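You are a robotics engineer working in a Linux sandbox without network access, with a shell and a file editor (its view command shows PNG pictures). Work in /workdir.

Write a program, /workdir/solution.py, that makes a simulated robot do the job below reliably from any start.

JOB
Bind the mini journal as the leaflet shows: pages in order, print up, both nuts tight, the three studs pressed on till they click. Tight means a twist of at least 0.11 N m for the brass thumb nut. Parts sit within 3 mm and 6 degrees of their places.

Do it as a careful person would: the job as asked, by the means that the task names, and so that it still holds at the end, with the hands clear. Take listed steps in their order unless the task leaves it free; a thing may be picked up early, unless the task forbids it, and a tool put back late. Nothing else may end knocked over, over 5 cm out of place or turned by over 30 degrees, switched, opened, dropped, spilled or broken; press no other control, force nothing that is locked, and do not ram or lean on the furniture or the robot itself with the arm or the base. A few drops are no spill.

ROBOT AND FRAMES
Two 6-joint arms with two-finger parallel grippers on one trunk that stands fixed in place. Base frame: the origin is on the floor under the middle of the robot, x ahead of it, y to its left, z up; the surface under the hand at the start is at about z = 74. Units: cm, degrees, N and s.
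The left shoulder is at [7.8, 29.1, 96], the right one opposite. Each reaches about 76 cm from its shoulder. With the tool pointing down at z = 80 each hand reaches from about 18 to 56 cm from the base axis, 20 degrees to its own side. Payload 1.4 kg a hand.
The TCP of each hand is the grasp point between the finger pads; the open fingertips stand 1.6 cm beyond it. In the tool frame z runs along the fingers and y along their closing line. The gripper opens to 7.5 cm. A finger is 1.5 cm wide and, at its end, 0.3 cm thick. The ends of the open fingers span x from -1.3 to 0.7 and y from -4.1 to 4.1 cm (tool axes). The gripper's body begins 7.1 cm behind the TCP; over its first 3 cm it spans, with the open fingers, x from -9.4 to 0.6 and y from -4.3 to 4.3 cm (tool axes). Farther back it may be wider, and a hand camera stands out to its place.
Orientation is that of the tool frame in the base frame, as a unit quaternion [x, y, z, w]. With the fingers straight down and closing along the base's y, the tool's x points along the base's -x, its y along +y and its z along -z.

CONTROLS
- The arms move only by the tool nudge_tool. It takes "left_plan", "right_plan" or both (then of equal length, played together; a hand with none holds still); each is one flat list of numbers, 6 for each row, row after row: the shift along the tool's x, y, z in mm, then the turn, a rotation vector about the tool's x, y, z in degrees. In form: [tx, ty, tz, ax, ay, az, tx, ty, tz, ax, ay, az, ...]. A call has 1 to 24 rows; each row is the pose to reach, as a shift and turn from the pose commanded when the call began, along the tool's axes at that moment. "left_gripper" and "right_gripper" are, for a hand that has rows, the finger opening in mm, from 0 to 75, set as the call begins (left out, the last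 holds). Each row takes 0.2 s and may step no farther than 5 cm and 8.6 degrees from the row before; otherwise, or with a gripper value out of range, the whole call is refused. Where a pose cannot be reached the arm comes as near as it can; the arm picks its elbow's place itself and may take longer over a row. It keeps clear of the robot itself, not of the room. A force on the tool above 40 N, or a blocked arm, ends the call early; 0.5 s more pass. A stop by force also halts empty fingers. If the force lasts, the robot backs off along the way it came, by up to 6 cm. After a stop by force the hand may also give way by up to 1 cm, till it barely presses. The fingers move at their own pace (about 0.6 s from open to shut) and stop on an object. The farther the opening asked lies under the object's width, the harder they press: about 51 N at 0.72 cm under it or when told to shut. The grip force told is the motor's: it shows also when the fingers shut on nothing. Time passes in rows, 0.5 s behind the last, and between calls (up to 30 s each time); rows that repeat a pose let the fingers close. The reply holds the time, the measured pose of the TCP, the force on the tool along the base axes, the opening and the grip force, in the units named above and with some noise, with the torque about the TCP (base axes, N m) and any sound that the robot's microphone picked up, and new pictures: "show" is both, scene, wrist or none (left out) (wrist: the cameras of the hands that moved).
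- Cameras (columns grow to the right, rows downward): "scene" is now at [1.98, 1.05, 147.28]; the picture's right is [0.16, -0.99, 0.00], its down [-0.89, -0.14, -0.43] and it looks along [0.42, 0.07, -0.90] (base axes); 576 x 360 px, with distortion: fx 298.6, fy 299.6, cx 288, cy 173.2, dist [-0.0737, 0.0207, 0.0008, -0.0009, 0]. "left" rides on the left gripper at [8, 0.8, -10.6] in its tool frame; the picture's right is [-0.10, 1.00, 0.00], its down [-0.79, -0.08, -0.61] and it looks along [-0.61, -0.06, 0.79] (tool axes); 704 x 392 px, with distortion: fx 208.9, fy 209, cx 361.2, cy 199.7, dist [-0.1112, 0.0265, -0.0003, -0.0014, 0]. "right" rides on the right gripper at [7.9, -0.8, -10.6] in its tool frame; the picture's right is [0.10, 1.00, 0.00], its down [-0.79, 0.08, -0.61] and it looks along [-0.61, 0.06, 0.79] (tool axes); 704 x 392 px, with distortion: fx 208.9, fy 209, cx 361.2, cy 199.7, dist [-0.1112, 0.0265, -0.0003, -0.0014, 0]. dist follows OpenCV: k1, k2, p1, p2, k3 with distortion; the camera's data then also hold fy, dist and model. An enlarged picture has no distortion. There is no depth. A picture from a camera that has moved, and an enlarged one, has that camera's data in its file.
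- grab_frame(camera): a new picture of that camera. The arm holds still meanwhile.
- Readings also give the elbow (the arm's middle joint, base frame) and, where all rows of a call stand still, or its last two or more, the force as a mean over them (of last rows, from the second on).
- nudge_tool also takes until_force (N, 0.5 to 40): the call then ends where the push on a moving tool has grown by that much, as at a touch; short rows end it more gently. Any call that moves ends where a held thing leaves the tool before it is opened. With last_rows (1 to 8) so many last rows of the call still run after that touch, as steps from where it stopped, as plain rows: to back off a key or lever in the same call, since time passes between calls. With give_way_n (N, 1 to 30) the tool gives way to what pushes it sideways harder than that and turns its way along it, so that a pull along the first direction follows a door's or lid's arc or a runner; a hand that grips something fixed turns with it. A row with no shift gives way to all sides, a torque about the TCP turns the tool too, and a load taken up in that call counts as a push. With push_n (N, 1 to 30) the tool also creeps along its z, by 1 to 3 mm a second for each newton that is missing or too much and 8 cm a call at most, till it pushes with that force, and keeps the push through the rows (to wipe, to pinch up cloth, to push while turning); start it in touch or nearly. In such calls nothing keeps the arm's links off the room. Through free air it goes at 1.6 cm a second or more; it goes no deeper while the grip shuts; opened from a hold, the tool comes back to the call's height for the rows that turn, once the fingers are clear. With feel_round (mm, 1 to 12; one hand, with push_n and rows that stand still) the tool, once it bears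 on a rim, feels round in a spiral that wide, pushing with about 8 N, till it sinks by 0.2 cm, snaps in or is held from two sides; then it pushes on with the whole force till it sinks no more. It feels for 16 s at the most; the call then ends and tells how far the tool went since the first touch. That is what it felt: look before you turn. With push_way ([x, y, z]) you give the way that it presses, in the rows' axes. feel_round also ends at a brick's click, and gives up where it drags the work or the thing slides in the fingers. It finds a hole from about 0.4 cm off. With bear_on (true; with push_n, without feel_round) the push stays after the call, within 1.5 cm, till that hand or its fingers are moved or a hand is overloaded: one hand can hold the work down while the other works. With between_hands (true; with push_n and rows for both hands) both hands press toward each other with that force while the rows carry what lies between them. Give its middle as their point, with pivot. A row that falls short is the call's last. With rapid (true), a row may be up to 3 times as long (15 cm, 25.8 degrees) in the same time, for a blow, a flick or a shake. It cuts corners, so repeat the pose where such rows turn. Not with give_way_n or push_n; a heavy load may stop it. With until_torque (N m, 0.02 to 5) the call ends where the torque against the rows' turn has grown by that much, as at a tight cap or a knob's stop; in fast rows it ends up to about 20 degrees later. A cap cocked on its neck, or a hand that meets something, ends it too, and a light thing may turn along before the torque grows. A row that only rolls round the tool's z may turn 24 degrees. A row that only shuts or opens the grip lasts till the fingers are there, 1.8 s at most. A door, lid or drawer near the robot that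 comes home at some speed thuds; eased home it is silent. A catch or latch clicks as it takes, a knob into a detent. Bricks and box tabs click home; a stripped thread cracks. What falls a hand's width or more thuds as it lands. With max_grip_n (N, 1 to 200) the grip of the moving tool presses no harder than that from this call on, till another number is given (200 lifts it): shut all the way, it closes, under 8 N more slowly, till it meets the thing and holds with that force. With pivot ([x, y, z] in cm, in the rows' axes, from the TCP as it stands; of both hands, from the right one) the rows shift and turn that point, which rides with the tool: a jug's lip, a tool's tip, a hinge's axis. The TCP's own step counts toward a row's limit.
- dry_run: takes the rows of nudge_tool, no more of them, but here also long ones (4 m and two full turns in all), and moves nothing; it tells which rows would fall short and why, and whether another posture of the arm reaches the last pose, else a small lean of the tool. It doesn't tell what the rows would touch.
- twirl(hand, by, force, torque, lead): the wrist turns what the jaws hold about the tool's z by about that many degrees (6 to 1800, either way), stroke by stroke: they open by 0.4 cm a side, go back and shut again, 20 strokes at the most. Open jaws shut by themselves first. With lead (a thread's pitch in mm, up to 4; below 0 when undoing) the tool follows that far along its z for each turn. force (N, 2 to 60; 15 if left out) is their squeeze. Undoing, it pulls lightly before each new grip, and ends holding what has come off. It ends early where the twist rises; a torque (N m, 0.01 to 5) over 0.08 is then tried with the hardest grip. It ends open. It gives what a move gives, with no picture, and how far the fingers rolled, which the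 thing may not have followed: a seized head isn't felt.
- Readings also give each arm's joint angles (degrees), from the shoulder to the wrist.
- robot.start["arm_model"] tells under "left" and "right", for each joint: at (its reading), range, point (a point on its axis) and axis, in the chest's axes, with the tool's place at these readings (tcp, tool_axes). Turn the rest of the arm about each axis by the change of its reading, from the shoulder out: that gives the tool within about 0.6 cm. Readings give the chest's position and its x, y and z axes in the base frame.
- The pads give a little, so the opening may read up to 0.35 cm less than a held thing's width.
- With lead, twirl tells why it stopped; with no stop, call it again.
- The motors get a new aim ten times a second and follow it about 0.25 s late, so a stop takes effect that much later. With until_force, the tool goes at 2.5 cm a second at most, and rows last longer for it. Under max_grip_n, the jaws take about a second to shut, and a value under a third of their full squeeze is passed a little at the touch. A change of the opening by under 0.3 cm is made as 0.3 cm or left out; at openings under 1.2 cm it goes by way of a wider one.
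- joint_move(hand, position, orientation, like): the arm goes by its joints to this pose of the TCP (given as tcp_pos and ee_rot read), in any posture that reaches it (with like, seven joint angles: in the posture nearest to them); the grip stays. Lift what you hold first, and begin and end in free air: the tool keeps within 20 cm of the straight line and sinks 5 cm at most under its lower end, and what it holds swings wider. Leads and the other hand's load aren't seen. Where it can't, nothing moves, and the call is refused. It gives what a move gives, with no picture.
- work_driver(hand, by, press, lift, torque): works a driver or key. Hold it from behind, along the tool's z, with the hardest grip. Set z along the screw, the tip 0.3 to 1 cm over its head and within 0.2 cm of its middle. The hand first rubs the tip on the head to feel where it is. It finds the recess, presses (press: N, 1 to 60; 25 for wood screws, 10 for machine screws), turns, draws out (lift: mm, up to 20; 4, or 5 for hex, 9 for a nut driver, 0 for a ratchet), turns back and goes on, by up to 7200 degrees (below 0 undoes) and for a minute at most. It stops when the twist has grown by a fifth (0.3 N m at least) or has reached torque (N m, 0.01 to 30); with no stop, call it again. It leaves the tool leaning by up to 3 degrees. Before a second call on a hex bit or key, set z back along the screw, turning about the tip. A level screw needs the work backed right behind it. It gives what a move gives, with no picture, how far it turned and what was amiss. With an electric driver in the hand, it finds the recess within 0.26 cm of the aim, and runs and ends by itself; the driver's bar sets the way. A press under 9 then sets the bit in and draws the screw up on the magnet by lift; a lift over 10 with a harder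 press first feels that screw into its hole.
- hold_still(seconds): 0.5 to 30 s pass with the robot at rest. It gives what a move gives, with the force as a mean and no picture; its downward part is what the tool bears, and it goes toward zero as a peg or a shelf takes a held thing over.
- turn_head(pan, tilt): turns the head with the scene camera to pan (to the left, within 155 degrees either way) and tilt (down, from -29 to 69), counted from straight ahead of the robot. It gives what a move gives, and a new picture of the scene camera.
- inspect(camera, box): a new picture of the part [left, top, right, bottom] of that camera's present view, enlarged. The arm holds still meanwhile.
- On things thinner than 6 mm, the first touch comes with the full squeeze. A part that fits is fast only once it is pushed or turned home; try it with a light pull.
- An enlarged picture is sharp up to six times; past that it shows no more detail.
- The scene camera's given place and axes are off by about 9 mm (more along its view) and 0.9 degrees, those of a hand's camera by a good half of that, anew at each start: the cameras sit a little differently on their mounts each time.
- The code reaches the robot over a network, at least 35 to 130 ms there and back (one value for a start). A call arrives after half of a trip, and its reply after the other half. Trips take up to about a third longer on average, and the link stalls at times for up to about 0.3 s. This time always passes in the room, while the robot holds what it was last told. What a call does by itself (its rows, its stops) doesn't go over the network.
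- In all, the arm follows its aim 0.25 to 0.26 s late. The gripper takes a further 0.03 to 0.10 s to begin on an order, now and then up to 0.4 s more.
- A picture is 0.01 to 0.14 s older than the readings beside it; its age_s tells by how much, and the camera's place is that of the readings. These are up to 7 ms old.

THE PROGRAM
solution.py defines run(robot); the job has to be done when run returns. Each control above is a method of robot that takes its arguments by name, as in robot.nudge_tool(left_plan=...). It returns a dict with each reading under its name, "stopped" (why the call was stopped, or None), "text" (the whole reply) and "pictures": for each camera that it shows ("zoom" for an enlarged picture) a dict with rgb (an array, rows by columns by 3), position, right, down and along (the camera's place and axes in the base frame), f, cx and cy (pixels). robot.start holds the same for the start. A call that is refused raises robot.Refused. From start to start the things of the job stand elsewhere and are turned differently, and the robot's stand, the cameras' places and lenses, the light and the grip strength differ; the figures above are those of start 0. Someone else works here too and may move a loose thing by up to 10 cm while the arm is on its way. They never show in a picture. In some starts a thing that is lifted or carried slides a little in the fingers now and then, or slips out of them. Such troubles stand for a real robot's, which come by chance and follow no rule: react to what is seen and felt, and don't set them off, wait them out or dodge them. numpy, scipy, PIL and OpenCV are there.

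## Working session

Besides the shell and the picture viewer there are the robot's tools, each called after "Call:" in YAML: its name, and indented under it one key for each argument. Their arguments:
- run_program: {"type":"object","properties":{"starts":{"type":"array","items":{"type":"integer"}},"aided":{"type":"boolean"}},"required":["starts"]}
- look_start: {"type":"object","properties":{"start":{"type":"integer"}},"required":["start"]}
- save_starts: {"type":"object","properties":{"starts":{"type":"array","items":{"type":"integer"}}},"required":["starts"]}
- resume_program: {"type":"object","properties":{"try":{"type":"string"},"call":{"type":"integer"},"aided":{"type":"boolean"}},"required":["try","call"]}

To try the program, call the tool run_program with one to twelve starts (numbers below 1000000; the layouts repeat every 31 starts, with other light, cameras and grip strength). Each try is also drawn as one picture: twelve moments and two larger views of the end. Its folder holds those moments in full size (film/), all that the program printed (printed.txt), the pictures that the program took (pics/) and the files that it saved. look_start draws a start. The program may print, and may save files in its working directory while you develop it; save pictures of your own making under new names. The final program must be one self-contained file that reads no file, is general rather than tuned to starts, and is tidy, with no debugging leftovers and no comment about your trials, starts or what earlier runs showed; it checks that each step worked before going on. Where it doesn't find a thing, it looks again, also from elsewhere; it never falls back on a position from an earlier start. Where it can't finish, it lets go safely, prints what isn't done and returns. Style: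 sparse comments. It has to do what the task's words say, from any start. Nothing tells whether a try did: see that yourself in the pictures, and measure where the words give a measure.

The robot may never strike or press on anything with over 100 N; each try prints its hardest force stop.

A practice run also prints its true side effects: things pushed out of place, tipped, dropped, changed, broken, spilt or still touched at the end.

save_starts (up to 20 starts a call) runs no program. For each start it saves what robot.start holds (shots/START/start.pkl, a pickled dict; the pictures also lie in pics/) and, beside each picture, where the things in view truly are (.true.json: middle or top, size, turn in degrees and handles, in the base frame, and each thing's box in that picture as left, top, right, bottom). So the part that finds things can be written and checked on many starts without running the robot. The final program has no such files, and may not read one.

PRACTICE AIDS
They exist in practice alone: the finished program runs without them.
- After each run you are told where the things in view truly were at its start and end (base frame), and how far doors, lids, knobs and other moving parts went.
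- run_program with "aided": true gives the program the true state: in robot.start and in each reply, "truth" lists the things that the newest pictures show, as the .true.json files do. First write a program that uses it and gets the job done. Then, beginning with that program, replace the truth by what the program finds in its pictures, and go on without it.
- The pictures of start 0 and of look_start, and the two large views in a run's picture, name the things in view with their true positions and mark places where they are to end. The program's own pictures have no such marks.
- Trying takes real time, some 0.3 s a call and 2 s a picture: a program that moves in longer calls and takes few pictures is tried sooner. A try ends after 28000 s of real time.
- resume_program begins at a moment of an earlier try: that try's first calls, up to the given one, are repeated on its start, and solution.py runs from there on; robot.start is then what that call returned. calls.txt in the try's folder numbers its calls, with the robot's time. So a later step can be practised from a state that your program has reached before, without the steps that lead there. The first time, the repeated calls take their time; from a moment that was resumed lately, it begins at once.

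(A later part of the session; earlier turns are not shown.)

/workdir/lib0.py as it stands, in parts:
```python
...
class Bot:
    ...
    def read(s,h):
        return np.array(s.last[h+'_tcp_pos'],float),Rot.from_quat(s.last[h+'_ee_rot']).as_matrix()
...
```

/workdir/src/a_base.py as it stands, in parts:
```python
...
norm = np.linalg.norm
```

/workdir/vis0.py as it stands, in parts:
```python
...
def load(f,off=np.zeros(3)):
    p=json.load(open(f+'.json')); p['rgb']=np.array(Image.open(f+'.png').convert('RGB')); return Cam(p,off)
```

```bash
cd /workdir && cat src/j_parts.py src/k_job.py src/z_run.py dbg.py x4.py x7.py
```

```text
LEANS = [*range(-35, 50, 5), 47, 49, 51]
STEP, TIGHT = 7.5, 0.21
Grip = collections.namedtuple("Grip", "cost hand lean yaw goal width extra")


def size_up(bench, part):
    """Sees how the part lies. Unless that was clear and still holds, the view from before counts too."""
    before, part.T = part.T, None
    views = bench.see(part, before)
    if part.view is not None and part.certain:
        with contextlib.suppress(Trouble):
            part.T = part.find(views, before, [0.2, 0.2, 0.02, 0.3, 0.3, 0.3])
            say("   still", gap(part.T, before)[:3], part.sure, bench.support)  #D
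            return
    elif part.view is not None:
        views.insert(0, part.view)
    known, part.view = part.view is not None, None
    try:
        part.T, part.view = part.size_up(views, before[:3, 3], bench.others(part)), views[-1]
    except Trouble:
        part.refuted += () if known else (before[:3, 3],)
        raise
    say("   lies", part.T[:3, 3], "tilt", tilt(part.T), heading(part.T[:3, 2]), [round(float(f[0]), 2) for f in part.fits[:3]], part.fits[0][1], part.certain, bench.support, bench.robot.truth(part.name.replace(" stud", " cover").replace("near ", "").replace("far ", "")))  #D


def overlook(bench, part):
    """Looks at the part as steeply as the reach allows."""
    place = part.T[:3, 3]
    hand = bench.nearest_hand(place)
    bench.use(hand)
    for lean, swing in itertools.product(range(0, 55, 5), (0, 40, -40, 80, -80)):
        goal = frame(place) @ pinch(lean, hand.bearing(place) + swing, 7)
        if hand.elbow(goal) > 25 and carry(inv(hand.world) @ goal, hand.mount[:3, 3])[0] > TRUNK_FRONT:
            bench.cross(goal, opening=5)
            return size_up(bench, part)
    part.refuted, part.T = (*part.refuted, place), None
    raise Trouble(f"the {part.name} is out of reach")


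def pinches(part, others):
    """The ways to pinch the part that leave the gripper room, without a hand yet: across it or, on its side, by its ends."""
    ends = np.vstack([circle(r * part.radius, 0, 12) for r in (0.45, 0.7)])
    if abs(part.T[2, 2]) > 0.95:
        kinds, lows = [(yaw, 0, part.width, part.waist, 1) for yaw in range(0, 360, 10)], (-0.25, 0, 0.25)
    else:
        axis, lows = heading(part.T[:3, 2]), (-0.25, -0.5, 0, 0.25)
        kinds = [(axis + yaw + skew, skew, part.width, part.waist, 1) for yaw in (0, 180) for skew in (0, 8, -8)]
        kinds += [(axis + yaw + skew, skew, part.height, ends, 2.5) for yaw in (90, 270) for skew in (0, 10, -10) if abs(part.T[2, 2]) < 0.25]
    options = list(itertools.product(lows, (0, 0.3, -0.3, 0.55, -0.55, -0.8, -1.1, -1.4)))
    for (yaw, skew, width, contact, worth), lean in itertools.product(kinds, LEANS):
        goals = np.array([frame(part.T[:3, 3]) @ pinch(lean, yaw, *option) for option in options])
        held = np.minimum([worth * on_pads(carry(inv(goal) @ part.T, contact)) for goal in goals], 1)
        goals, held, grips = goals[held > 0.1], held[held > 0.1], []
        for extra in (1.6, 1.0) if len(goals) else ():
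            points = np.vstack([carry(goal, finger_points(width - 0.2, width + extra)) for goal in goals])
            tight, easy = ((points[:, 2] - surface(points, others, margin=m)).reshape(len(goals), -1).min(1) for m in (0.03, 0.3))
            costs = 2 * (1 - held) + 0.3 / held + (1.6 - extra) + 1.5 * (easy < 0.12) + (tight < 0.12) + (width < part.width) + abs(skew) / 5
            grips += [Grip(cost, None, lean, yaw, goal, width, extra) for cost, goal, room in zip(costs, goals, tight) if room > 0.02]
        yield sorted(grips, key=lambda grip: grip.cost)


def part_grips(bench, part):
    """For each hand, lean and yaw the best pinch within reach."""
    others, found = bench.others(part), []
    near = [other for other in others if norm(other.T[:2, 3] - part.T[:2, 3]) < other.shell.max() + 6]
    for grips, hand in itertools.product(pinches(part, near), bench.hands):
        for grip in grips[:12]:
            swing = apart(grip.yaw, hand.bearing(part.T[:3, 3]))
            tight, easy = (headroom(carry(grip.goal, hand.body), others, margin=m) for m in (0.4, 1.1))
            if swing > 140 or tight < 0.1 or hand.trunk_lift(grip.goal, 99):
                continue
            bend = hand.elbow(grip.goal)
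            if bend > 8 and hand.elbow(raised(grip.goal, 2.5)):
                failed = sum(old.hand is hand and abs(old.lean - grip.lean) < 11 and apart(old.yaw, grip.yaw) < 25 for old in part.failed)
                cost = grip.cost + 0.5 * easing(bend) + swing / 200 + 2 * (easy < 0.4) + 1.5 * failed
                found.append(grip._replace(cost=cost, hand=hand))
            break
    return found


def seat_ways(bench, part, seat):
    """For each hand and lean that can bring the part to its seat: the cost, the yaw and how far the fingers may open."""
    others, ways = bench.others(part), {}
    for hand, lean, swing in itertools.product(bench.hands, range(0, 45, 5), (0, 15, -15, 30, -30, 50, -50, 70, -70)):
        yaw = hand.bearing(seat[:3, 3]) + swing
        goal = seat @ pinch(lean, yaw, -0.25)
        bend = hand.elbow(goal)
        for extra in (1.3, 1.0, 0.7) if bend > 25 else ():
            cost = lean / 10 + easing(bend) + 2 * (1.3 - extra) + abs(swing) / 200
            if cost < ways.get((hand, lean), [np.inf])[0] and headroom(carry(goal, finger_points(part.width + extra)), others) > 0:
                ways[hand, lean] = cost, yaw, extra
    return ways


def landing(bench, hand, lean, lead):
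    """A tool pose with that lean over free mat: for lead to go on from, or else where hand has every lean at its command."""
    others = bench.others(bench.load)
    spots = [np.array([x, y, MAT_Z + 0.6]) for x in (-12.6, -10, -7.5, -2, 2) for y in np.arange(-35, 36, 3.5)]
    spots = [p for p in spots if headroom(p + np.vstack([circle(r, 0, 16) for r in (0.8, 1.6, 2.2)]), others) > 0.5]
    reach = lambda hand, p: abs(norm(hand.shoulder[:2] - p[:2]) - 35)
    for p in sorted(spots, key=lambda p: reach(hand, p) + reach(lead or hand, p))[:25]:
        for swing in (0, 30, -30, 60, -60, 90, -90):
            goals = [frame(p) @ pinch(a, hand.bearing(p) + swing, -0.4) for a in [lean] + [-35, 45] * (lead is None)]
            if all(hand.elbow(T) > 30 and hand.elbow(raised(T, 4)) > 20 and headroom(carry(T, hand.body), others, margin=1.5) > 0.35
                   and headroom(carry(T, finger_points(3.6)), others, margin=0.5) > 0 for T in goals):
                if lead is None or lead.elbow(frame(p) @ pinch(25, lead.bearing(p), 0)) > 45:
                    return goals[0]


def part_route(bench, part, seats):
    """A grip, and the pose at which to set the part down again if it can't go straight to its seat.

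    Setting it down with another lean than it was taken with tips it over; it then settles on an end or on its side.
    """
    (lead, _), (onward, _, _) = min(seats.items(), key=lambda way: way[1][0])
    routes, stops = [], {}
    for grip in part_grips(bench, part):
        if tilt(part.T) < 10 and (grip.hand, grip.lean) in seats and abs(lowest(grip.goal) - part.T[2, 3] + 0.15) < 0.2:
            routes.append((grip.cost + seats[grip.hand, grip.lean][0] - onward - 2, grip, None, 0))
        for lean in LEANS:
            tipped = tilt(tool([0, 0, 0], lean, grip.yaw) @ inv(grip.goal) @ part.T)
            for left, rest, slack in ((0, 0, 22 + 25 * (1.4 - part.height)), (1, 90, 12), (2, 180, 15)):
                if abs(tipped - rest) <= slack:
                    routes.append((grip.cost + 6 * left + 2 * abs(tipped - rest) / slack + (abs(grip.lean) + abs(lean)) / 60, grip, lean, left))
    for total, grip, lean, left in sorted(routes, key=lambda route: route[0]):
        key = grip.hand, lean, None if left else lead
        if lean is not None and key not in stops:
            stops[key] = landing(bench, *key)
        if lean is None or stops[key] is not None:
            say("==", part.name, total, grip.hand.side, "lean", grip.lean, "yaw", grip.yaw, "cost", grip.cost, "then", lean, left, None if lean is None else stops[key][:2, 3], grip.width, grip.extra)  #D
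            return grip, stops.get(key)
    raise Trouble(f"there is no way to take the {part.name}")


def take_part(bench, part, grip):
    """Pinches the part, unless it doesn't lie as planned."""
    hand, planned = bench.hand, part.T
    about, part.failed = frame(-planned[:3, 3]) @ grip.goal, (*part.failed, grip)
    bench.cross(raised(grip.goal, 2.5), opening=grip.width + grip.extra)
    hand.sync()
    size_up(bench, part)
    if norm(part.T[:3, 3] - planned[:3, 3]) > 0.6 or part.T[:3, 2] @ planned[:3, 2] < 0.94:
        return False
    hand.go(raised(frame(part.T[:3, 3]) @ about, 0.1), pace=1.2)
    T, part.view = part.T, None
    with contextlib.suppress(Trouble):
        T = part.find(bench.see(part, T), T, [0.15, 0.15, 0.02, 0.3, 0.3, 0.3], [0.5, 0.5, 0.03, 1, 1, 1], hidden=0.2)
    say("   between", gap(T, part.T)[:3], part.sure, bench.support)  #D
    part.T, goal = frame(T[:3, 3], turn([0, 0, grip.yaw])) if tilt(T) < 10 else T, frame(T[:3, 3]) @ about
    hand.settle(goal, np.diag(1 / np.array([0.17, 0.17, 0.1, 2, 2, 4])), 8)
    say("   settled", gap(goal, hand.pose), hand.q[2])  #D
    if norm(gap(goal, hand.pose)[:3]) > 0.35:
        raise Trouble(f"the fingers can't get at the {part.name}")
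    bench.grasp(part, grip.width, 45)
    bench.watch([0.15, 0.15, 0.03, 1, 1, 1])
    part.failed = ()
    return True


def fetch_part(bench, part, seat):
    """One move toward having the part upright in the hand. Once it is, gives its pose at seat and the fingers' room there."""
    if part.view is None:
        overlook(bench, part)
    seats = seat_ways(bench, part, seat)
    if not seats:
        raise Trouble(f"the place of the {part.name} is out of reach")
    grip, stop = part_route(bench, part, seats)
    bench.use(grip.hand)
    if take_part(bench, part, grip):
        if stop is None:
            _, yaw, extra = seats[grip.hand, grip.lean]
            return seat @ frame([0, 0, 0], turn([0, 0, yaw])), extra
        bench.set_down(stop)
    return None, None


def thread_part(bench, part, pin, top, seat, depth):
    """Lowers the held part onto the pin whose tip is at height top, till it is that deep on it. Gives its seat as found."""
    hand, bottom = bench.hand, -part.height / 2 * UP
    bench.cross(raised(seat, top + 1.9 + part.height / 2 - seat[2, 3]) @ inv(bench.hold))
    bench.watch()
    expected = frame([*seat[:2, 3], top - pin.height / 2])
    found = pin.find([hand.picture(expected[:3, 3], 120)], expected, *([s, s, 0.01, 0.1, 0.1, 0.1] for s in (0.12, 0.3)))
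    say("   pin", found[:3, 3], gap(found, expected)[:2], pin.sure)  #D
    seat = frame([*found[:2, 3], seat[2, 3]], seat[:3, :3])
    entry = raised(seat, top + part.height / 2 - seat[2, 3])
    for aside in (0, 0, 0.1, -0.1):
        bench.line_up(entry @ frame([aside, 0, 0]), bottom, [0.06, 0.06, 0.2], 0.35)
        hand.lower((hand.pose @ bench.hold)[2, 3] - entry[2, 3] + depth + 0.25)
        T = bench.watch()
        off = carry(T, bottom) - carry(entry, bottom)
        say("   dip", off, tilt(T), hand.reply[hand.side + "_contact_force"])  #D
        if off[2] < -depth and norm(off[:2]) < 0.25 and tilt(T) < 8:
            return seat
        hand.go(raised(hand.pose, 0.5 - off[2]), pace=0.7)
    raise Trouble(f"the {part.name} doesn't go onto the {pin.name}")


def sits_on(bench, part, seat, play):
    """The part's height over its seat, seen upright on its pin there."""
    part.T = None
    T = part.find(bench.see(part, seat), raised(seat, play), [0.06, 0.06, play + 0.05, 1, 1, 0.1], [0.15, 0.15, 0.5, 8, 8, 0.1])
    say("   sits", gap(T, seat), part.sure, bench.support)  #D
    if norm(T[:2, 3] - seat[:2, 3]) > 0.3 or tilt(T) > 10 or T[2, 3] > seat[2, 3] + 0.85:
        part.T = T
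        raise Trouble(f"the {part.name} doesn't sit on its pin")
    part.T = seat
    return T[2, 3] - seat[2, 3]


def stroke_plan(bench, seat):
    """The hand, and its poses about the nut's middle along the best clockwise stroke."""
    plans = []
    for hand, lean in itertools.product(bench.hands, (14, 20, 26, 32, 38)):
        yaws = hand.bearing(seat[:3, 3]) + STEP * np.arange(10, -11, -1)
        grips = [pinch(lean, yaw, -0.2, 0.3 * np.sin(np.radians(lean))) for yaw in yaws]
        bends = np.array([hand.elbow(frame(seat[:3, 3]) @ grip) for grip in grips])
        for least in (30, 45, 60):
            for fit, run in itertools.groupby(range(len(grips)), key=lambda i: bends[i] > least):
                run = list(run)
                if fit and len(run) > 5:
                    plans.append((lean / 12 + easing(least) + 30 / len(run), hand, [grips[i] for i in run]))
    if not plans:
        raise Trouble("the nut is out of reach")
    return min(plans, key=lambda plan: plan[0])[1:]


def stroke(hand, poses, snug):
    """Turns the held nut through the poses; from where it resists, in short steps. Gives the twist that it then bears."""
    def twist():
        force, moment = (np.array(hand.reply[hand.side + key]) for key in ("_contact_force", "_moment"))
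        return moment[2] + np.cross(hand.pose[:3, 3] - carry(hand.pose, [0, 0, TIP]), force)[2] / 100

    if not snug:
        try:
            hand.go(*poses, slack=0.5, learn=False, until_torque=0.15)
            return twist()
        except Trouble:
            if "torque" not in str(hand.reply["stopped"]):
                raise
        poses = poses[np.argmin([norm(gap(T, hand.pose)[3:]) for T in poses]) + 1:]
        say("   snug", len(poses), twist())  #D
    for first in range(0, len(poses), 2):
        hand.go(*poses[first:first + 2], slack=0.5, learn=False)
        say("      twist", twist(), hand.width, hand.reply[hand.side + "_finger_force"], [t[1] for t in hand.robot.truth("nut") or []])  #D
        if twist() > TIGHT:
            break
    return twist()


def tighten(bench, nut, seat):
    """Turns the nut down stroke by stroke, till the twist is well above what is asked for."""
    hand, grips = stroke_plan(bench, seat)
    bench.use(hand)
    at, twist = frame(seat[:3, 3] + 0.5 * UP), 0
    say("== strokes", hand.side, 180 - tilt(grips[0]), STEP * (len(grips) - 1))  #D
    bench.cross(raised(at @ grips[0], 2), opening=nut.width + 1.3)
    hand.sync()
    sits_on(bench, nut, seat, 0.3)
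    hand.go(at @ grips[0], pace=0.8)
    for count in range(int(9 * 360 / STEP / (len(grips) - 1))):
        if count % 4 == 0:
            at[2, 3] = seat[2, 3] + np.clip(sits_on(bench, nut, seat, 0.3) - 0.05, 0, 0.5)
        hand.settle(at @ grips[0], np.diag(1 / np.array([0.18, 0.18, 0.2, 2, 2, 5])), 5)
        if not -0.6 < hand.grip(0, 200) - nut.width < 0.35:
            raise Trouble(f"the fingers missed the {nut.name}")
        start = inv(at @ grips[0]) @ hand.pose
        twist = stroke(hand, [raised(at, -0.25) @ grip @ start for grip in grips[1:]], twist > TIGHT / 2)
        say("   stroke", count, twist, hand.q[2], bench.robot.truth("nut"))  #D
        hand.grip(nut.width + 1.3)
        if twist > TIGHT:
            hand.go(raised(hand.pose, 3), slack=9)
            hand.sync()
            return sits_on(bench, nut, seat, 0) < 0.3
        hand.go(*[raised(at, 0.1) @ grip for grip in grips[-2::-1]], slack=0.5, learn=False)
    raise Trouble(f"the {nut.name} doesn't get tight")


def on_pin(part, seat):
    return part.T is not None and norm(part.T[:3, 3] - seat[:3, 3]) < 0.8 and tilt(part.T) < 10


def screw_nut(bench, nut):
    """One move toward screwing the nut on. Tells whether it is now tight."""
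    x = (-POST_X, POST_X)[bench.nuts.index(nut)]
    seat = frame(carry(bench.board, [x, POST_Y, bench.level(len(bench.sheets)) + nut.height / 2]))
    if on_pin(nut, seat):
        return tighten(bench, nut, nut.T)
    seat, extra = fetch_part(bench, nut, seat)
    if seat is not None:
        bench.let_go(thread_part(bench, nut, POST, POST_Z, seat, 0.25), extra)
    return False


def press_home(hand, point):
    """Presses down at point, harder and harder till something snaps, and eases off again."""
    q, snaps = hand.q, hand.snaps
    for force in range(8, 37, 4):
        reply = hand.bear(q, point, [force - 2, force, force, force])
        say("   press", force, reply[hand.side + "_contact_force"], hand.pose[:3, 3], reply.get("heard"), reply["stopped"])  #D
        if reply["stopped"] or hand.snaps > snaps:
            break
    hand.bear(q, point, [0.6 * force, 0.3 * force, 0, 0])


def press_stud(bench, stud):
    """One move toward pressing the stud on. Tells whether it has now clicked home."""
    top = bench.level(len(bench.sheets) - 1)
    seat = frame(carry(bench.board, [POST_X * (bench.studs.index(stud) - 1), PEG_Y, top + stud.height / 2]))
    snaps = sum(hand.snaps for hand in bench.hands)
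    if on_pin(stud, seat):
        seat = stud.T
        bench.closed_tips(carry(seat, stud.height / 2 * UP))
        bench.hand.lower(0.9)
        press_home(bench.hand, seat[:3, 3])
        bench.hand.go(raised(bench.hand.pose, 4), slack=9)
        bench.hand.grip(5)
    else:
        seat, extra = fetch_part(bench, stud, seat)
        if seat is None:
            return False
        seat = thread_part(bench, stud, PEG, top + PEG.height, seat, 0.1)
        if sum(hand.snaps for hand in bench.hands) == snaps:
            press_home(bench.hand, seat[:3, 3])
        bench.let_go(seat, extra)
    stud.clicked |= sum(hand.snaps for hand in bench.hands) > snaps
    return sits_on(bench, stud, seat, 0) < 0.15 and stud.clicked


def recover(bench):
    """Frees the hand after trouble, and sets down what it still holds."""
    hand, thing = bench.hand, bench.load
    if hand is None:
        return
    if thing is not None and hand.grip(0) < bench.span - 0.6:
        if isinstance(thing, Sheet):
            thing.T, thing.astray = hand.pose @ bench.hold, True
        thing = bench.load = None
    if thing is None and hand.width < 7:
        hand.grip(hand.width + 0.8)
    if hand.trunk_lift(hand.pose):
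        hand.go(moved(hand.pose, np.r_[3.0, 0, 1, 0, 0, 0]), slack=9)
    hand.go(raised(hand.pose, 3), slack=9)
    hand.sync()
    if isinstance(thing, Sheet):
        stops = [T @ inv(bench.hold) for T in rail_stops(bench, thing)]
    else:
        stops = [] if thing is None else [landing(bench, hand, 180 - tilt(hand.pose), hand)]
    for stop in stops:
        if stop is not None and hand.elbow(stop) > 30:
            if isinstance(thing, Sheet):
                carry_sheet(bench, stop @ bench.hold)
            return bench.set_down(stop)
    if thing is not None:
        bench.set_down(bench.source)


def finish(bench, thing):
    """Works on a thing, move by move, till it is in its place. Tells whether it got there."""
    step = bind_sheet if thing in bench.sheets else screw_nut if thing in bench.nuts else press_stud
    patience = 20
    while patience > 0:
        patience -= 1 if thing.T is not None else 3
        try:
            if bench.load is not None:
                recover(bench)
            if thing.T is None:
                bench.search(thing)
            if step(bench, thing):
                return True
        except Trouble as trouble:
            say("TROUBLE", trouble)  #D
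            bench.trouble = trouble
            with contextlib.suppress(Trouble):
                recover(bench)
    return False


def work(bench):
    for thing in bench.things:
        if thing not in bench.done:
            mark(bench)  #D
            if finish(bench, thing):
                bench.done.append(thing)
                say("DONE", thing.name)  #D
            elif thing in bench.sheets:
                return


def wind_up(bench):
    """Lets go, takes the hands clear and tells what is left undone."""
    for _ in range(3):
        try:
            if bench.load is not None:
                recover(bench)
            bench.park()
            break
        except Trouble:
            with contextlib.suppress(Trouble):
                recover(bench)
    left = [thing.name for thing in bench.things if thing not in bench.done]
    print(f"Not done: {', '.join(left)} ({bench.trouble})." if left else "The journal is bound.")


def run(robot):
    bench = Bench(robot)
    try:
        bench.prepare()
        work(bench)
    except (Trouble, robot.Refused) as trouble:
        bench.trouble = trouble
    wind_up(bench)


import base64, io, pickle, sys, traceback, zlib

RESUME = None
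LIMIT = globals().get('LIMIT', 1300)


class Enough(BaseException):
    pass


def freeze(obj, robot):
    class P(pickle.Pickler):
        def persistent_id(self, o):
            if o is robot:
                return "robot"
            if isinstance(o, type) and globals().get(o.__name__) is o and o.__name__ not in ("Rotation",):
                return "class " + o.__name__
            if isinstance(o, np.ndarray) and o.size > 60000:
                return "big"
    f = io.BytesIO()
    P(f).dump(obj)
    return zlib.compress(f.getvalue())


def thaw(data, robot):
    class U(pickle.Unpickler):
        def persistent_load(self, k):
            return robot if k == "robot" else None if k == "big" else globals()[k[6:]]
    return U(io.BytesIO(zlib.decompress(data))).load()


class Spy:
    def __init__(self, robot, first=0):
        self.robot, self.start, self.Refused = robot, robot.start, robot.Refused
        self.log = [("start", {}, self.lean(robot.start))]
        self.out = open("dbg.txt", "w")
        self.t, self.first = 0, first

    def lean(self, r):
        return {a: ({c: {x: y for x, y in p.items() if x != "rgb"} for c, p in b.items()} if a == "pictures" else b) for a, b in r.items()}

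    def __getattr__(self, name):
        def call(**k):
            if len(self.log) > LIMIT:
                raise Enough
            try:
                r = getattr(self.robot, name)(**k)
            except self.Refused as e:
                self.log.append((name, k, {"refused": str(e)}))
                self.say("REFUSED", name, str(e)[:200])
                raise
            self.t = r.get("time_s", self.t)
            self.log.append((name, k, self.lean(r)))
            return r
        return call

    def say(self, *a):
        with np.printoptions(precision=2, suppress=True, linewidth=200):
            print(f"[{self.first + len(self.log) - 1} {self.t:.0f}]", *[round(float(x), 2) if isinstance(x, (float, np.floating)) else x for x in a], file=self.out, flush=True)

    def mark(self, obj):
        n = self.first + len(self.log) - 1
        open(f"ck_{n}.bin", "wb").write(freeze(obj, self))
        self.say("CHECKPOINT", n)

    def truth(self, name):
        for _, _, r in self.log[::-1]:
            t = r.get("truth")
            t = t["things"] if isinstance(t, dict) else t or []
            t = [x for x in t if name in x["name"]]
            if t:
                return [(x["centre"], x["yaw"], x["tilt"]) for x in t]


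def run(robot):
    global say, mark
    spy = Spy(robot, RESUME[0] if RESUME else 0)
    say, mark = spy.say, spy.mark
    seen, plain = {}, View.__init__

    def noting(view, picture):
        plain(view, picture)
        seen[spy.first + len(spy.log) - 1] = view.__dict__
        for k in list(seen)[-40:-39]:
            seen[k] = dict(seen[k], rgb=None)
    View.__init__ = noting
    try:
        if RESUME:
            again(spy, thaw(base64.b64decode(RESUME[1]), spy))
        else:
            main(spy)
    except Enough:
        print('CALL LIMIT')
    except Exception:
        say(traceback.format_exc())
        print("EXC", traceback.format_exc().splitlines()[-1])
    finally:
        pickle.dump(spy.log, open("log.pkl", "wb"))
        pickle.dump({k: dict(v, rgb=None) for k, v in seen.items()}, open("views.pkl", "wb"))


def main(robot):
    bench = Bench(robot)
    try:
        bench.prepare()
        say("world", bench.hands[0].world[:2, 3], *[(t.name, None if t.T is None else t.T[:2, 3].round(1).tolist()) for t in bench.things[11:]])
        work(bench)
    except (Trouble, robot.Refused) as trouble:
        bench.trouble = trouble
    wind_up(bench)


def again(robot, bench):
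    work(bench)
    wind_up(bench)


def sabotage(bench):
    """Practice only: lets each sheet go once, somewhere along its way."""
    random, dropped = np.random.default_rng(int(1000 * sum(bench.robot.start["left_tcp_pos"]))), set()
    plain = Hand.send

    def send(hand, aims, opening=None, **options):
        thing = bench.load
        if isinstance(thing, Sheet) and thing.name not in dropped and len(aims) > 12:
            dropped.add(thing.name)
            n = len(aims) - 1 - int(abs(random.normal()) * 0.45 * len(aims)) % (len(aims) - 2) * (random.random() > 0.2)
            plain(hand, aims[:n], opening, **options)
            say("SABOTAGE at", (hand.pose @ bench.hold)[:3, 3])
            plain(hand, [hand.aim] * 3, bench.span + 0.6)
            raise Trouble("let go")
        return plain(hand, aims, opening, **options)
    Hand.send = send


def main(robot):
    bench = Bench(robot)
    sabotage(bench)
    try:
        bench.prepare()
        for thing in bench.sheets:
            mark(bench)
            if not finish(bench, thing):
                break
            bench.done.append(thing)
            say("DONE", thing.name)
    except (Trouble, robot.Refused) as trouble:
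        bench.trouble = trouble
    wind_up(bench)


def again(robot, bench):
    work(bench)
    wind_up(bench)
```

```bash
cd /workdir && ls runs | tail -30 && ls runs/038*/ | head && cat t46.py && cat x3.py | head -60 && python3 - <<'E'
import pickle,glob
d=pickle.load(open(glob.glob('runs/038*/dry.pkl')[0],'rb'))
print(len(d))
for r in d[:400:40]: print(str(r)[:600])
E
```

```text
035_start8
036_start0
036_start1
036_start10
036_start12
036_start14
036_start17
036_start23
036_start25
036_start27
036_start30
036_start6
036_start8
037_start0
037_start10
037_start23
037_start25
037_start30
038_start0
039_start14
040_start14
040_start3
040_start6
040_start7
041_start3
042_start3
043_start14
043_start3
043_start6
043_start7
calls.txt
dbg.txt
dry.pkl
film
film.png
log.pkl
pics
printed.txt
solution.py
views.pkl
import sys; args=sys.argv[1:]; __name__='x'
exec(open('t36.py').read())
say=print
b,o=fake(int(args[0])); part=(b.nuts+b.studs)[int(args[1])]
for i,t in enumerate(b.nuts+b.studs):
    if t is part: break
    t.T=frame([(-3.6,3.6)[i],POST_Y,80.82] if i<2 else [3.6*(i-3),PEG_Y,80.41])
others=b.others(part); rows=[]
for grips in pinches(part,others):
    for hand in b.hands:
        for grip in grips[:12]:
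            room=[headroom(carry(grip.goal,hand.body),others,m) for m in (0,0.4,1.1)]
            x,_,z=carry(inv(hand.world)@grip.goal,hand.body).T; trunk=np.maximum(x-TRUNK_FRONT,z-TRUNK_TOP).min()
            if room[0]>-0.5 and trunk>-1 and apart(grip.yaw,hand.bearing(part.T[:3,3]))<150:
                q,miss=hand.nearest(grip.goal,margin=2)
                if miss<1: rows.append((grip.cost,hand.side,grip.lean,grip.yaw,np.round(room,1),round(trunk,1),round(miss,2),q.round(),grip.extra,round(lowest(grip.goal)-part.T[2,3],2)))
                break
for r in sorted(rows,key=lambda r:r[0])[:30]: print(round(r[0],1),*r[1:])


def main(robot):
    hand = Hand(robot, "right")
    for h in (Hand(robot, "left"), hand):
        h.travel(tool(PARKED * [1, h.sign, 1]), lambda T: 0, opening=4)
        h.sync()
    hand.travel(tool([40, -25, 88], 5), lambda T: 0)
    hand.sync()
    random, out = np.random.default_rng(1), []
    while len(out) < 1500:
        p = np.array([random.uniform(19, 36), random.uniform(-50, 14), random.uniform(74.3, 84)])
        lean, dyaw = random.uniform(-40, 50), random.uniform(-110, 110)
        goal = frame(p) @ pinch(lean, hand.bearing(p) + dyaw, 0)
        q, miss = hand.nearest(goal)
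        if miss > 0.02:
            continue
        rows = [hand.chain(hand.q + (q - hand.q) * s)[0] for s in (0.25, 0.5, 0.75, 0.9, 1.0)]
        steps = [inv(hand.aim) @ T for T in rows]
        try:
            r = robot.dry_run(right_plan=[float(v) for S in steps for v in (*10 * S[:3, 3], *angles(S[:3, :3]))])
            out.append((p, lean, dyaw, goal, q, r["text"]))
        except robot.Refused as e:
            out.append((p, lean, dyaw, goal, q, "REFUSED " + str(e)))
    pickle.dump(out, open("dry.pkl", "wb"))
1500
(array([27.70096762, 10.82967656, 75.69834824]), 45.378450242351946, -41.3970805576932, array([[-0.6574734 , -0.3519715 ,  0.66621677, 26.5284261 ],
       [-0.24723211,  0.93601072,  0.25051991, 10.38876153],
       [-0.71176191,  0.        , -0.70242081, 77.36166601],
       [ 0.        ,  0.        ,  0.        ,  1.        ]]), array([ 71.66269447,  37.72172552, 113.09468902,  -3.30256019,
       123.62891409,  41.02195874]), "right hand would fall short: row 4, 5 (row 4: the arm would meet the robot's body; short by 2.1 cm and 3.0 degrees; no clear posture reaches the last pose from here;
(array([ 29.39685542, -47.83089597,  76.11189869]), 20.72204558912997, 15.52421154954962, array([[ -0.86862716,   0.37081409,   0.32860885,  28.81850384],
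       [  0.34682537,   0.92870712,  -0.13120691, -47.59997181],
       [ -0.35383475,   0.        ,  -0.93530796,  77.97034154],
       [  0.        ,   0.        ,   0.        ,   1.        ]]), array([-38.67037636,  14.54137421, 139.91406056,   5.6396715 ,
        84.10425582, -15.84070711]), "right hand would fall short: row 5 (row 5: the arm would meet the robot's body; short by 0.4 cm and 0.0 degrees; no clear posture reaches the last 
(array([ 21.33222924, -14.41721356,  79.86434032]), -28.156580522527882, 47.53187883320652, array([[ 4.60697358e-02, -9.98633862e-01,  2.46574441e-02,
         2.12888321e+01],
       [-8.80456833e-01, -5.22533263e-02, -4.71238109e-01,
        -1.35878345e+01],
       [ 4.71882766e-01,  0.00000000e+00, -8.81661304e-01,
         8.16991939e+01],
       [ 0.00000000e+00,  0.00000000e+00,  0.00000000e+00,
         1.00000000e+00]]), array([ 62.41262134,  32.90454968, 113.71494382,  58.12029098,
       103.87993279, -27.49675612]), 'every row is in reach')
(array([29.73977617,  2.4602997 , 83.34884255]), -25.400671267307118, 70.84334260428167, array([[ 0.51373839, -0.82253395,  0.2439483 , 29.31042716],
       [-0.74301981, -0.56871601, -0.35282241,  3.08126715],
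       [ 0.42894572,  0.        , -0.90333027, 85.19607125],
       [ 0.        ,  0.        ,  0.        ,  1.        ]]), array([ 68.04441604,  52.75081767,  65.89101526,  76.00402189,
       110.98236423, -53.86195627]), 'every row is in reach')
(array([21.14700677, 12.43375939, 82.26662518]), 34.48015835859498, 95.50296978219956, array([[ 0.7993196 , -0.24442263, -0.54894968, 22.11315821],
       [-0.20148302, -0.9696688 ,  0.13837274, 12.19022337],
       [-0.56612081,  0.        , -0.82432229, 84.05710488],
       [ 0.        ,  0.        ,  0.        ,  1.        ]]), array([  61.91932451,   51.52106012,   63.33923299,   74.51208464,
         56.66482502, -106.71765539]), 'every row is in reach')
(array([ 21.24002791, -26.20626728,  78.48135212]), 45.769980138021396, 40.54683388357549, array([[ -0.40461459,  -0.8145746 ,   0.41563837,  20.50850437],
       [ -0.56819888,   0.58005881,   0.58367955, -27.23354328],
       [ -0.71654523,   0.        ,  -0.69754063,  80.13895076],
       [  0.        ,   0.        ,   0.        ,   1.        ]]), array([-25.31649955, -23.6294155 , 172.98546195,  20.36861029,
        45.14601292, -75.58476374]), "right hand would fall short: row 4, 5 (row 4: the arm would meet the robot's body; short by 2.7 cm and 10.0 degrees; no clear posture reaches the 
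(array([ 25.07257996, -36.26583538,  74.96546729]), 26.193176812181065, 101.4586378790761, array([[-1.04694973e-01, -9.93169989e-01,  5.15008278e-02,
         2.49819385e+01],
       [-8.91182297e-01,  1.16676359e-01,  4.38384238e-01,
        -3.70373916e+01],
       [-4.41398998e-01,  0.00000000e+00, -8.97310941e-01,
         7.68095739e+01],
       [ 0.00000000e+00,  0.00000000e+00,  0.00000000e+00,
         1.00000000e+00]]), array([ -29.24171132,   13.73320475,  145.18435281,   31.74925407,
         65.93558243, -114.79377996]), 'every row is in reach')
(array([20.22944166, -7.82411843, 74.81688287]), 12.396988036639733, 27.26055875877327, array([[-9.24560895e-02, -9.95509347e-01,  2.03226945e-02,
         2.01936737e+01],
       [-9.72297618e-01,  9.46633001e-02,  2.13719913e-01,
        -8.20026547e+00],
       [-2.14683985e-01,  0.00000000e+00, -9.76683565e-01,
         7.66646563e+01],
       [ 0.00000000e+00,  0.00000000e+00,  0.00000000e+00,
         1.00000000e+00]]), array([ 57.62390994,  17.54824007, 138.89644694,  12.46234457,
        84.42291025, -26.37376509]), "right hand would fall short: row 5 (row 5: the arm would meet the rob
(array([29.36081347,  8.64751712, 79.89538953]), 33.953293566122994, 70.88747694034237, array([[ 0.53021619, -0.76903636, -0.35700682, 29.98914547],
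       [-0.63791039, -0.63920503,  0.42951981,  7.89156226],
       [-0.5585169 ,  0.        , -0.82949314, 81.6904076 ],
       [ 0.        ,  0.        ,  0.        ,  1.        ]]), array([ 50.5385009 ,  41.68542412,  86.48493848,  44.61669676,
        56.72988173, -77.00980716]), 'every row is in reach')
(array([32.74693397, -6.95067793, 81.93732815]), -20.757382542921285, -87.22342481022645, array([[-0.64403709,  0.72500485, -0.24409873, 33.17654773],
       [ 0.67794446,  0.68874376,  0.25695008, -7.40291007],
       [ 0.35441153,  0.        , -0.93508955, 83.79573268],
       [ 0.        ,  0.        ,  0.        ,  1.        ]]), array([ 24.2173712 ,  33.56616239, 100.85473089,  52.71168613,
        70.45838492,  69.48469164]), 'every row is in reach')
```

```bash
cd /workdir && cat t36.py | head -50; cat > t47.py <<'E'
import pickle,glob,numpy as np,itertools,re
d=pickle.load(open(glob.glob('runs/038*/dry.pkl')[0],'rb'))
G=np.array([r[3] for r in d]); Q=np.array([r[4] for r in d]); txt=[r[5] for r in d]
last=np.array(['5 (' in t or ', 5' in t for t in txt]); ok=np.array(['every row' in t for t in txt])
print(ok.sum(), last.sum(), len(d))
from collections import Counter
print(Counter(re.sub(r'[\d.]+','N',t)[:230] for t in txt).most_common(8))
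cam=np.array([7.9,-0.8,-10.6])
def P(pt): return G[:,:3,:3]@np.array(pt)+G[:,:3,3]
sh=np.array([7.8,-29.1])
pts={'cam':cam,'bodyfar':[-9.4,0,-8.5],'b+':[0.6,4.3,-8.5],'b-':[0.6,-4.3,-8.5],'f+':[-9.4,4.3,-8.5],'f-':[-9.4,-4.3,-8.5]}
far=np.all([np.linalg.norm(P(p)[:,:2]-sh,axis=1)>11 for p in pts.values()],0)&(Q[:,2]<150)&(ok|last)
print(far.sum(), (far&ok).sum())
xs=np.array([P(p)[:,0] for p in pts.values()]); zs=np.array([P(p)[:,2] for p in pts.values()])
dist=np.hypot(np.maximum(xs-16.5,0),np.maximum(zs-85.5,0))+np.minimum(np.maximum(xs-16.5,zs-85.5),0)
for k,name in enumerate(pts):
    sel=far&(dist.argmin(0)==k)&(dist[k]<6)
    print(name)
    for i in np.nonzero(sel)[0][np.argsort(dist[k][sel])]:
        if -0.5<dist[k,i]: print('   ',ok[i]*'ok'or'NO',dist[k,i].round(1),xs[k,i].round(1),zs[k,i].round(1),round(d[i][1]),round(d[i][2]),end=';')
    print()
E
python3 t47.py | cut -c1-3500
```

```text
exec(open('tl.py').read())
L=pickle.load(open('layouts.pkl','rb'))
def fake(k):
    R=Replay('35_30'); b=Bench(R); red=[x for x in L[k] if x['name']=='red page'][0]
    o=np.round((np.array(red['centre'][:2])-[-7.5,23]-[2.5,3.5])/5)*5+[2.5,3.5]
    for h in b.hands: h.world=frame([-o[0],-o[1],0])
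    for i,s in enumerate(b.sheets): s.T=frame([0,POST_Y-s.holes[0,1],b.level(i+1)])
    nn=iter(b.nuts)
    for x in L[k]:
        if 'nut' in x['name']: t=next(nn)
        elif 'stud' in x['name']: t=[s for s in b.studs if s.name.split()[0] in x['name']][0]
        else: continue
        p=np.array(x['centre'])-[*o,0]; t.T=frame(p,turn([0,x['tilt']*np.sign(p[0]),0]))
    return b,o
if __name__=='__main__':
  notes=[]
  def say(*a): notes.append(a)
  for k in map(int,sys.argv[1:]):
    b,o=fake(k); print('layout',k,o); t0=time.time()
    for i,t in enumerate(b.nuts+b.studs):
        seat=frame([(-3.6,3.6)[i],POST_Y,80.82] if i<2 else [3.6*(i-3),PEG_Y,80.41])
        if t.T is None: print('  missing',t.name); t.T=seat; continue
        seats=seat_ways(b,t,seat); line=f'  {t.name[:6]} {t.T[:2,3]} t{tilt(t.T):.0f}:'
        for step in range(5):
            try: (_,h,lean,yaw,goal,w,ex),stop=part_route(b,t,seats)
            except Trouble as e: line+=' NOWAY'; break
            line+=f' {h.side[0]} l{lean} y{yaw-h.bearing(t.T[:3,3]):.0f} b{h.elbow(goal):.0f} c{notes[-1][9]:.1f} w{w:.1f}+{ex} low{lowest(goal)-t.T[2,3]:.2f}'
            if stop is None: line+=f' -> seat c{seats[h,lean][0]:.1f} y{seats[h,lean][1]:.0f} x{seats[h,lean][2]}'; break
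            T=stop@inv(goal)@t.T; e=tilt(T); line+=f' -> l{notes[-1][11]} {stop[:2,3].round()} t{e:.0f} |'
            r=0 if e<50 else 90 if e<130 else 180
            t.T=frame([*T[:2,3],MAT_Z+(t.radius if r==90 else t.height/2)],turn([0,0,heading(T[:3,2])])@turn([0,r,0]))
        t.T=seat
        if i<2: h,g=stroke_plan(b,seat); line+=f' strokes {h.side[0]} l{180-tilt(g[0]):.0f} {7.5*len(g)-7.5}'
        if 'NOWAY' in line or '|' in line or len(sys.argv)<4: print(line)
    if len(sys.argv)<4: print('  %.0fs'%(time.time()-t0))
1271 229 1500
[('every row is in reach', 1271), ("right hand would fall short: row N (row N: the arm would meet the robot's body; short by N cm and N degrees; no clear posture reaches the last pose from here; it does with the tool turned by [-N, N, -N] degrees about the base axes", 60), ("right hand would fall short: row N (row N: the arm would meet the robot's body; short by N cm and N degrees; no clear posture reaches the last pose from here; it does with the tool turned by [-N, N, N] degrees about the base axes)", 45), ("right hand would fall short: row N, N (row N: the arm would meet the robot's body; short by N cm and N degrees; no clear posture reaches the last pose from here; it does with the tool turned by [-N, N, -N] degrees about the base a", 27), ("right hand would fall short: row N (row N: the arm would meet the robot's body; short by N cm and N degrees; no clear posture reaches the last pose from here; it does with the tool turned by [N, N, N] degrees about the base axes)", 23), ("right hand would fall short: row N, N (row N: the arm would meet the robot's body; short by N cm and N degrees; no clear posture reaches the last pose from here)", 16), ("right hand would fall short: row N (row N: the arm would meet the robot's body; short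 by N cm and N degrees; no clear posture reaches the last pose from here; it does with the tool turned by [N, N, -N] degrees about the base axes)", 13), ("right hand would fall short: row N, N (row N: the arm would meet the robot's body; short by N cm and N degrees; no clear posture reaches the last pose from here; it does with the tool turned by [-N, N, N] degrees about the base ax", 11)]
1305 1167
camTraceback (most recent call last):
  File "/workdir/t47.py", line 20, in <module>
    if -0.5<dist[k,i]: print('   ',ok[i]*'ok'or'NO',dist[k,i].round(1),xs[k,i].round(1),zs[k,i].round(1),round(d[i][1]),round(d[i][2]),end=';')
                                   ~~~~~^~~~~
TypeError: can't multiply sequence by non-int of type 'numpy.bool'
```

```bash
cd /workdir && sed -i "s/ok\[i\]\*'ok'or'NO'/'+' if ok[i] else 'NO'/; s/^print(Counter.*//" t47.py && sed -i "s/if -0.5<dist\[k,i\]: print(.*/if -0.5<dist[k,i]<4.2: print('+' if ok[i] else 'NO',dist[k,i].round(1),f'({xs[k,i]:.1f},{zs[k,i]:.1f})',end='; ')/" t47.py && python3 t47.py | cut -c1-2500
```

```text
1271 229 1500
1305 1167
cam
NO -0.4 (16.1,84.9); + -0.2 (15.5,85.3); NO -0.2 (16.3,84.8); NO -0.1 (11.5,85.4); NO -0.0 (14.9,85.5); NO 0.0 (13.1,85.5); NO 0.0 (16.5,85.1); NO 0.1 (16.0,85.6); NO 0.1 (16.6,82.4); NO 0.2 (15.2,85.7); + 0.2 (15.7,85.7); + 0.3 (16.8,80.1); + 0.3 (16.8,82.9); NO 0.4 (11.6,85.9); NO 0.5 (12.3,86.0); + 0.8 (10.1,86.3); NO 0.9 (17.4,84.6); NO 0.9 (17.4,81.9); NO 0.9 (16.2,86.4); NO 0.9 (17.4,84.7); NO 0.9 (17.4,84.9); NO 0.9 (9.5,86.4); NO 1.1 (10.2,86.6); NO 1.2 (17.7,82.8); NO 1.2 (17.7,82.7); NO 1.3 (6.9,86.8); NO 1.4 (17.9,85.5); NO 1.5 (18.0,78.3); + 1.5 (15.8,87.0); + 1.6 (11.9,87.1); + 1.6 (15.1,87.1); + 1.6 (18.0,86.0); + 1.6 (5.8,87.1); NO 1.7 (18.2,85.1); NO 1.8 (18.3,82.1); + 1.8 (18.3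,85.9); + 1.8 (15.9,87.3); + 1.8 (12.6,87.3); + 1.8 (8.1,87.3); NO 1.9 (18.4,81.1); + 1.9 (18.4,82.7); + 1.9 (18.4,82.8); + 2.0 (16.4,87.5); NO 2.1 (18.2,86.7); + 2.1 (17.5,87.4); + 2.2 (14.4,87.7); NO 2.3 (18.8,80.7); NO 2.3 (18.8,84.0); NO 2.3 (18.8,85.8); NO 2.3 (18.8,83.0); + 2.4 (16.1,87.9); NO 2.4 (18.9,84.3); + 2.4 (18.9,84.5); + 2.5 (11.9,88.0); + 2.5 (19.0,84.8); + 2.6 (16.0,88.1); + 2.7 (12.5,88.2); + 2.7 (12.0,88.2); + 2.7 (17.7,87.9); + 2.7 (15.0,88.2); + 2.8 (19.3,80.6); + 2.9 (18.5,87.5); + 2.9 (19.1,86.7); + 2.9 (17.1,88.3); + 2.9 (9.9,88.4); + 2.9 (10.3,88.4); + 2.9 (14.1,88.4); + 2.9 (16.4,88.4); + 2.9 (13.1,88.4); + 3.0 (16.6,88.5); + 3.1 (18.4,88.0); + 3.1 (11.1,88.6); + 3.2 (12.9,88.7); + 3.2 (15.0,88.7); + 3.2 (18.6,87.9); + 3.3 (19.8,83.2); + 3.3 (12.9,88.8); + 3.4 (17.4,88.8); + 3.4 (17.7,88.7); + 3.5 (19.4,87.4); + 3.5 (17.2,88.9); + 3.5 (18.0,88.7); + 3.5 (20.0,83.2); + 3.6 (19.4,87.6); + 3.6 (19.7,87.1); + 3.6 (20.1,85.4); + 3.6 (16.6,89.1); + 3.7 (20.2,85.3); + 3.7 (19.9,86.9); + 3.7 (17.8,89.0); + 3.7 (19.2,88.0); + 3.8 (16.7,89.3); + 3.8 (20.3,85.7); + 3.8 (19.9,87.1); + 3.8 (20.3,82.8); + 3.9 (16.7,89.3); + 3.9 (20.1,86.9); + 4.0 (20.5,85.5); + 4.0 (18.9,88.7); + 4.0 (19.4,88.3); + 4.1 (16.7,89.5); + 4.1 (18.1,89.3); 
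bodyfar
NO 0.2 (8.2,85.7); NO 0.7 (14.7,86.2); + 0.8 (14.9,86.3); NO 0.8 (16.1,86.3); NO 0.9 (14.9,86.4); NO 1.1 (14.3,86.6); + 1.4 (11.7,86.9); NO 1.6 (15.2,87.1); NO 1.7 (16.4,87.2); NO 1.9 (16.2,87.4); NO 2.3 (12.2,87.8); NO 2.4 (15.6,87.9); NO 2.4 (10.8,87.9); NO 2.9 (8.7,88.4); NO 3.5 (14.7,89.0); NO 3.6 (15.3,89.1); NO 3.7 (8.9,89.2); NO 4.1 (14.9,89.6); 
b+
NO -0.4 (15.9,85.1); NO -0.1 (16.4,85.3); NO 0.6 (17.1,85.2); + 1.0 (17.5,84.0); + 1.3 (17.8,84.7); NO 1.5 (18.0,85.0); + 1.6 (16.8,87.1); + 1.6 (17.7,86.5); + 1.7 (18.2,83.1); + 2.1 (17.9,87.0); + 2.2 (18.6,86.2); + 2.4 (18.9,85.3); + 2.5 (19.0,82.6); + 2.6 (16.1,88.1); + 3.0 (17.0,88.4); + 3.0 (19.4,86.3); + 3.0 (18.9,87.3); + 3.2 (19.5,86.4); + 3.4 (18.7,88.0); NO 3.4 (15.4,88.9); + 3.5 (20.0,85.1); + 3.5 (19.7,86.9); + 3.6 (19.5,87.5); + 3.7 (20.2,84.2); + 3.9 (16.5,89.4); + 4.0 (18.0,89.2); + 4.0 (20.4,86.3); + 4.1 (20.1,87.5); NO 4.1 (18.7,89.0); 
b-
+ 1.8 (17.1,87.2); + 1.9 (18.4,84.3); + 2.2 (18.3,86.7); + 2.6 (16.9,88.0); + 2.8 (18.1,87.8); + 2.9 (18.3,87.8); + 3.3 (18.1,88.4); + 3.4 (19.6,86.9); + 3.8 (19.6,87.8); + 4.1 (17.3,89.5); 
f+
+ -0.4 (16.1,82.3); NO -0.3 (14.9,85.2); NO -0.2 (15.9,85.3); + -0.1 (16.4,84.8); + 0.1 (16.6,82.5); + 0.1 (16.6,82.0); NO 0.1 (13.5,85.6); + 0.1 (16.6,82.0); NO 0.3 (15.5,85.8); NO 0.4 (16.9,85.2); + 0.4 (16.5,85.9); + 0.6 (17.1,83.5); + 0.6 (16.8,86.1); NO 0.9 (15.5,86.4); + 1.1 (17.2,86.3); NO 1.1 (15.2,86.6); NO 1.2 (13.5,86.7); + 1.3 (17.7,86.2); + 1.6 (17.1,86.9); + 1.6 (18.1,83.8); + 1.7 (17.7,86.6); + 1.7 (17.7,86.7); + 1.8 (17.5,86.9); + 2.1 (18.6,84.2); + 2.2 (17.3,87.5); NO 2.3 (15.3,87.8); + 2.4 (16.1,87.9); + 2.4 (18.9,82.7); + 2.7 (18.9,86.7); + 2.8 (19.3,82.4); + 2.9 (19.4,85.0); + 2.9 (17.5,88.2); + 3.1 (19.5,86.1); + 3.1 (18.9,87.4); + 3.1 (17.5,88.4);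 + 3.3 (18.1,88.3); + 3.3 (17.0,88.8); + 3.4 (18.9,87.9); + 3.5 (19.5,87.1); + 3.6 (19.4,87.6); + 3.6 (17.8,88.9); + 3.6 (19.8,87.1); + 3.7 (20.0,86.8); + 3.7 (20.1,86.4); + 3.7 (17.0,89.2); + 3.8 (20.3,83.6); NO 3.8 (14.5,89.3); + 3.9 (15.9,89.4); + 3.9 (20.4,85.8); + 4.1 (18.9,88.8); + 4.2 (13.7,89.7); 
f-
+ 0.8 (17.3,79.7); + 0.9 (17.4,82.0); + 1.0 (15.2,86.5); + 1.5 (18.0,85.9); + 1.6 (18.1,81.1); + 1.6 (18.1,77.8); + 1.9 (16.8,87.4); + 2.3 (17.3,87.6); + 2.3 (18.8,85.6); + 2.3 (14.8,87.8); NO 2.3 (14.8,87.8); + 3.2 (19.1,87.4); + 3.5 (20.0,84.2); + 3.6 (20.1,81.8); + 3.8 (20.3,81.1); + 3.9 (18.9,88.6); + 3.9 (19.1,88.5); 
```

```bash
cd /workdir && cat > t48.py <<'E'
exec(open('t47.py').read().split("pts={")[0])
pts=[cam,[-9.4,0,-8.5],[0.6,4.3,-8.5],[0.6,-4.3,-8.5],[-9.4,4.3,-8.5],[-9.4,-4.3,-8.5]]
far=np.all([np.linalg.norm(P(p)[:,:2]-sh,axis=1)>11 for p in pts],0)&(Q[:,2]<150)
G,ok=G[far],ok[far]; idx=np.nonzero(far)[0]
def dist(p):
    x,_,z=P(p).T
    return np.hypot(np.maximum(x-16.5,0),np.maximum(z-85.5,0))+np.minimum(np.maximum(x-16.5,z-85.5),0)
def clear(S): return np.min([dist(s[:3])-s[3] for s in S],0)
def loss(S):
    c=clear(S); return (np.log1p(np.exp(np.clip(np.where(ok,-c,c)/0.25,-30,30)))).sum()
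from scipy.optimize import minimize
S0=np.array([[7.9,-0.8,-10.6,2],[-4.4,0,-14,5],[-9,0,-12,3],[0,4,-8,1],[-9,4,-8,0.5],[-9,-4,-8,.5],[0,-4,-8,1],[-4.4,0,-22,4]])
r=minimize(lambda v: loss(v.reshape(-1,4))+0.03*((v-S0.ravel())**2).sum(),S0.ravel(),method='Powell',options=dict(maxiter=8))
S=r.x.reshape(-1,4); print(S.round(1), r.fun); c=clear(S)
print('false ok',np.sort(c[~ok&(c>0)]).round(1)); print('false no',np.sort(c[ok&(c<0)]).round(1))
for i in np.nonzero(~ok&(c>0.5))[0]: print(d[idx[i]][0].round(1),round(d[idx[i]][1]),round(d[idx[i]][2]),d[idx[i]][4].round(),d[idx[i]][5][60:130])
E
python3 t48.py
```

```text
1271 229 1500
[[  8.1  -1.8 -11.6   1.6]
 [ -1.8   0.4 -16.2   4.3]
 [ -0.8   2.1  -9.9   2.7]
 [ -2.8   2.9  -1.4   1. ]
 [ -8.4   3.1  -5.8   1.3]
 [ -2.   -2.5  -2.3   0.5]
 [  0.6  -2.2  -8.1   0.7]
 [ -4.4  -0.  -22.    4. ]] 83.77737941294706
false ok [0.  0.  0.  0.1 0.1 0.1 0.1 0.2 0.3 0.4 0.4 0.5 1.5]
false no [-2.2 -2.1 -1.1 -1.1 -0.8 -0.6 -0.6 -0.2 -0.2 -0.2 -0.2 -0.1 -0.1 -0. ]
[ 21.5 -39.3  78.6] -6 -73 [-48.   5. 146.  33.  85.  56.] t the robot's body; short by 0.3 cm and 2.0 degrees; no clear posture 
[30.9 12.  79.1] 43 -30 [ 66.  35. 108.  -0. 115.  29.] t the robot's body; short by 0.5 cm and 1.0 degrees; no clear posture 
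```

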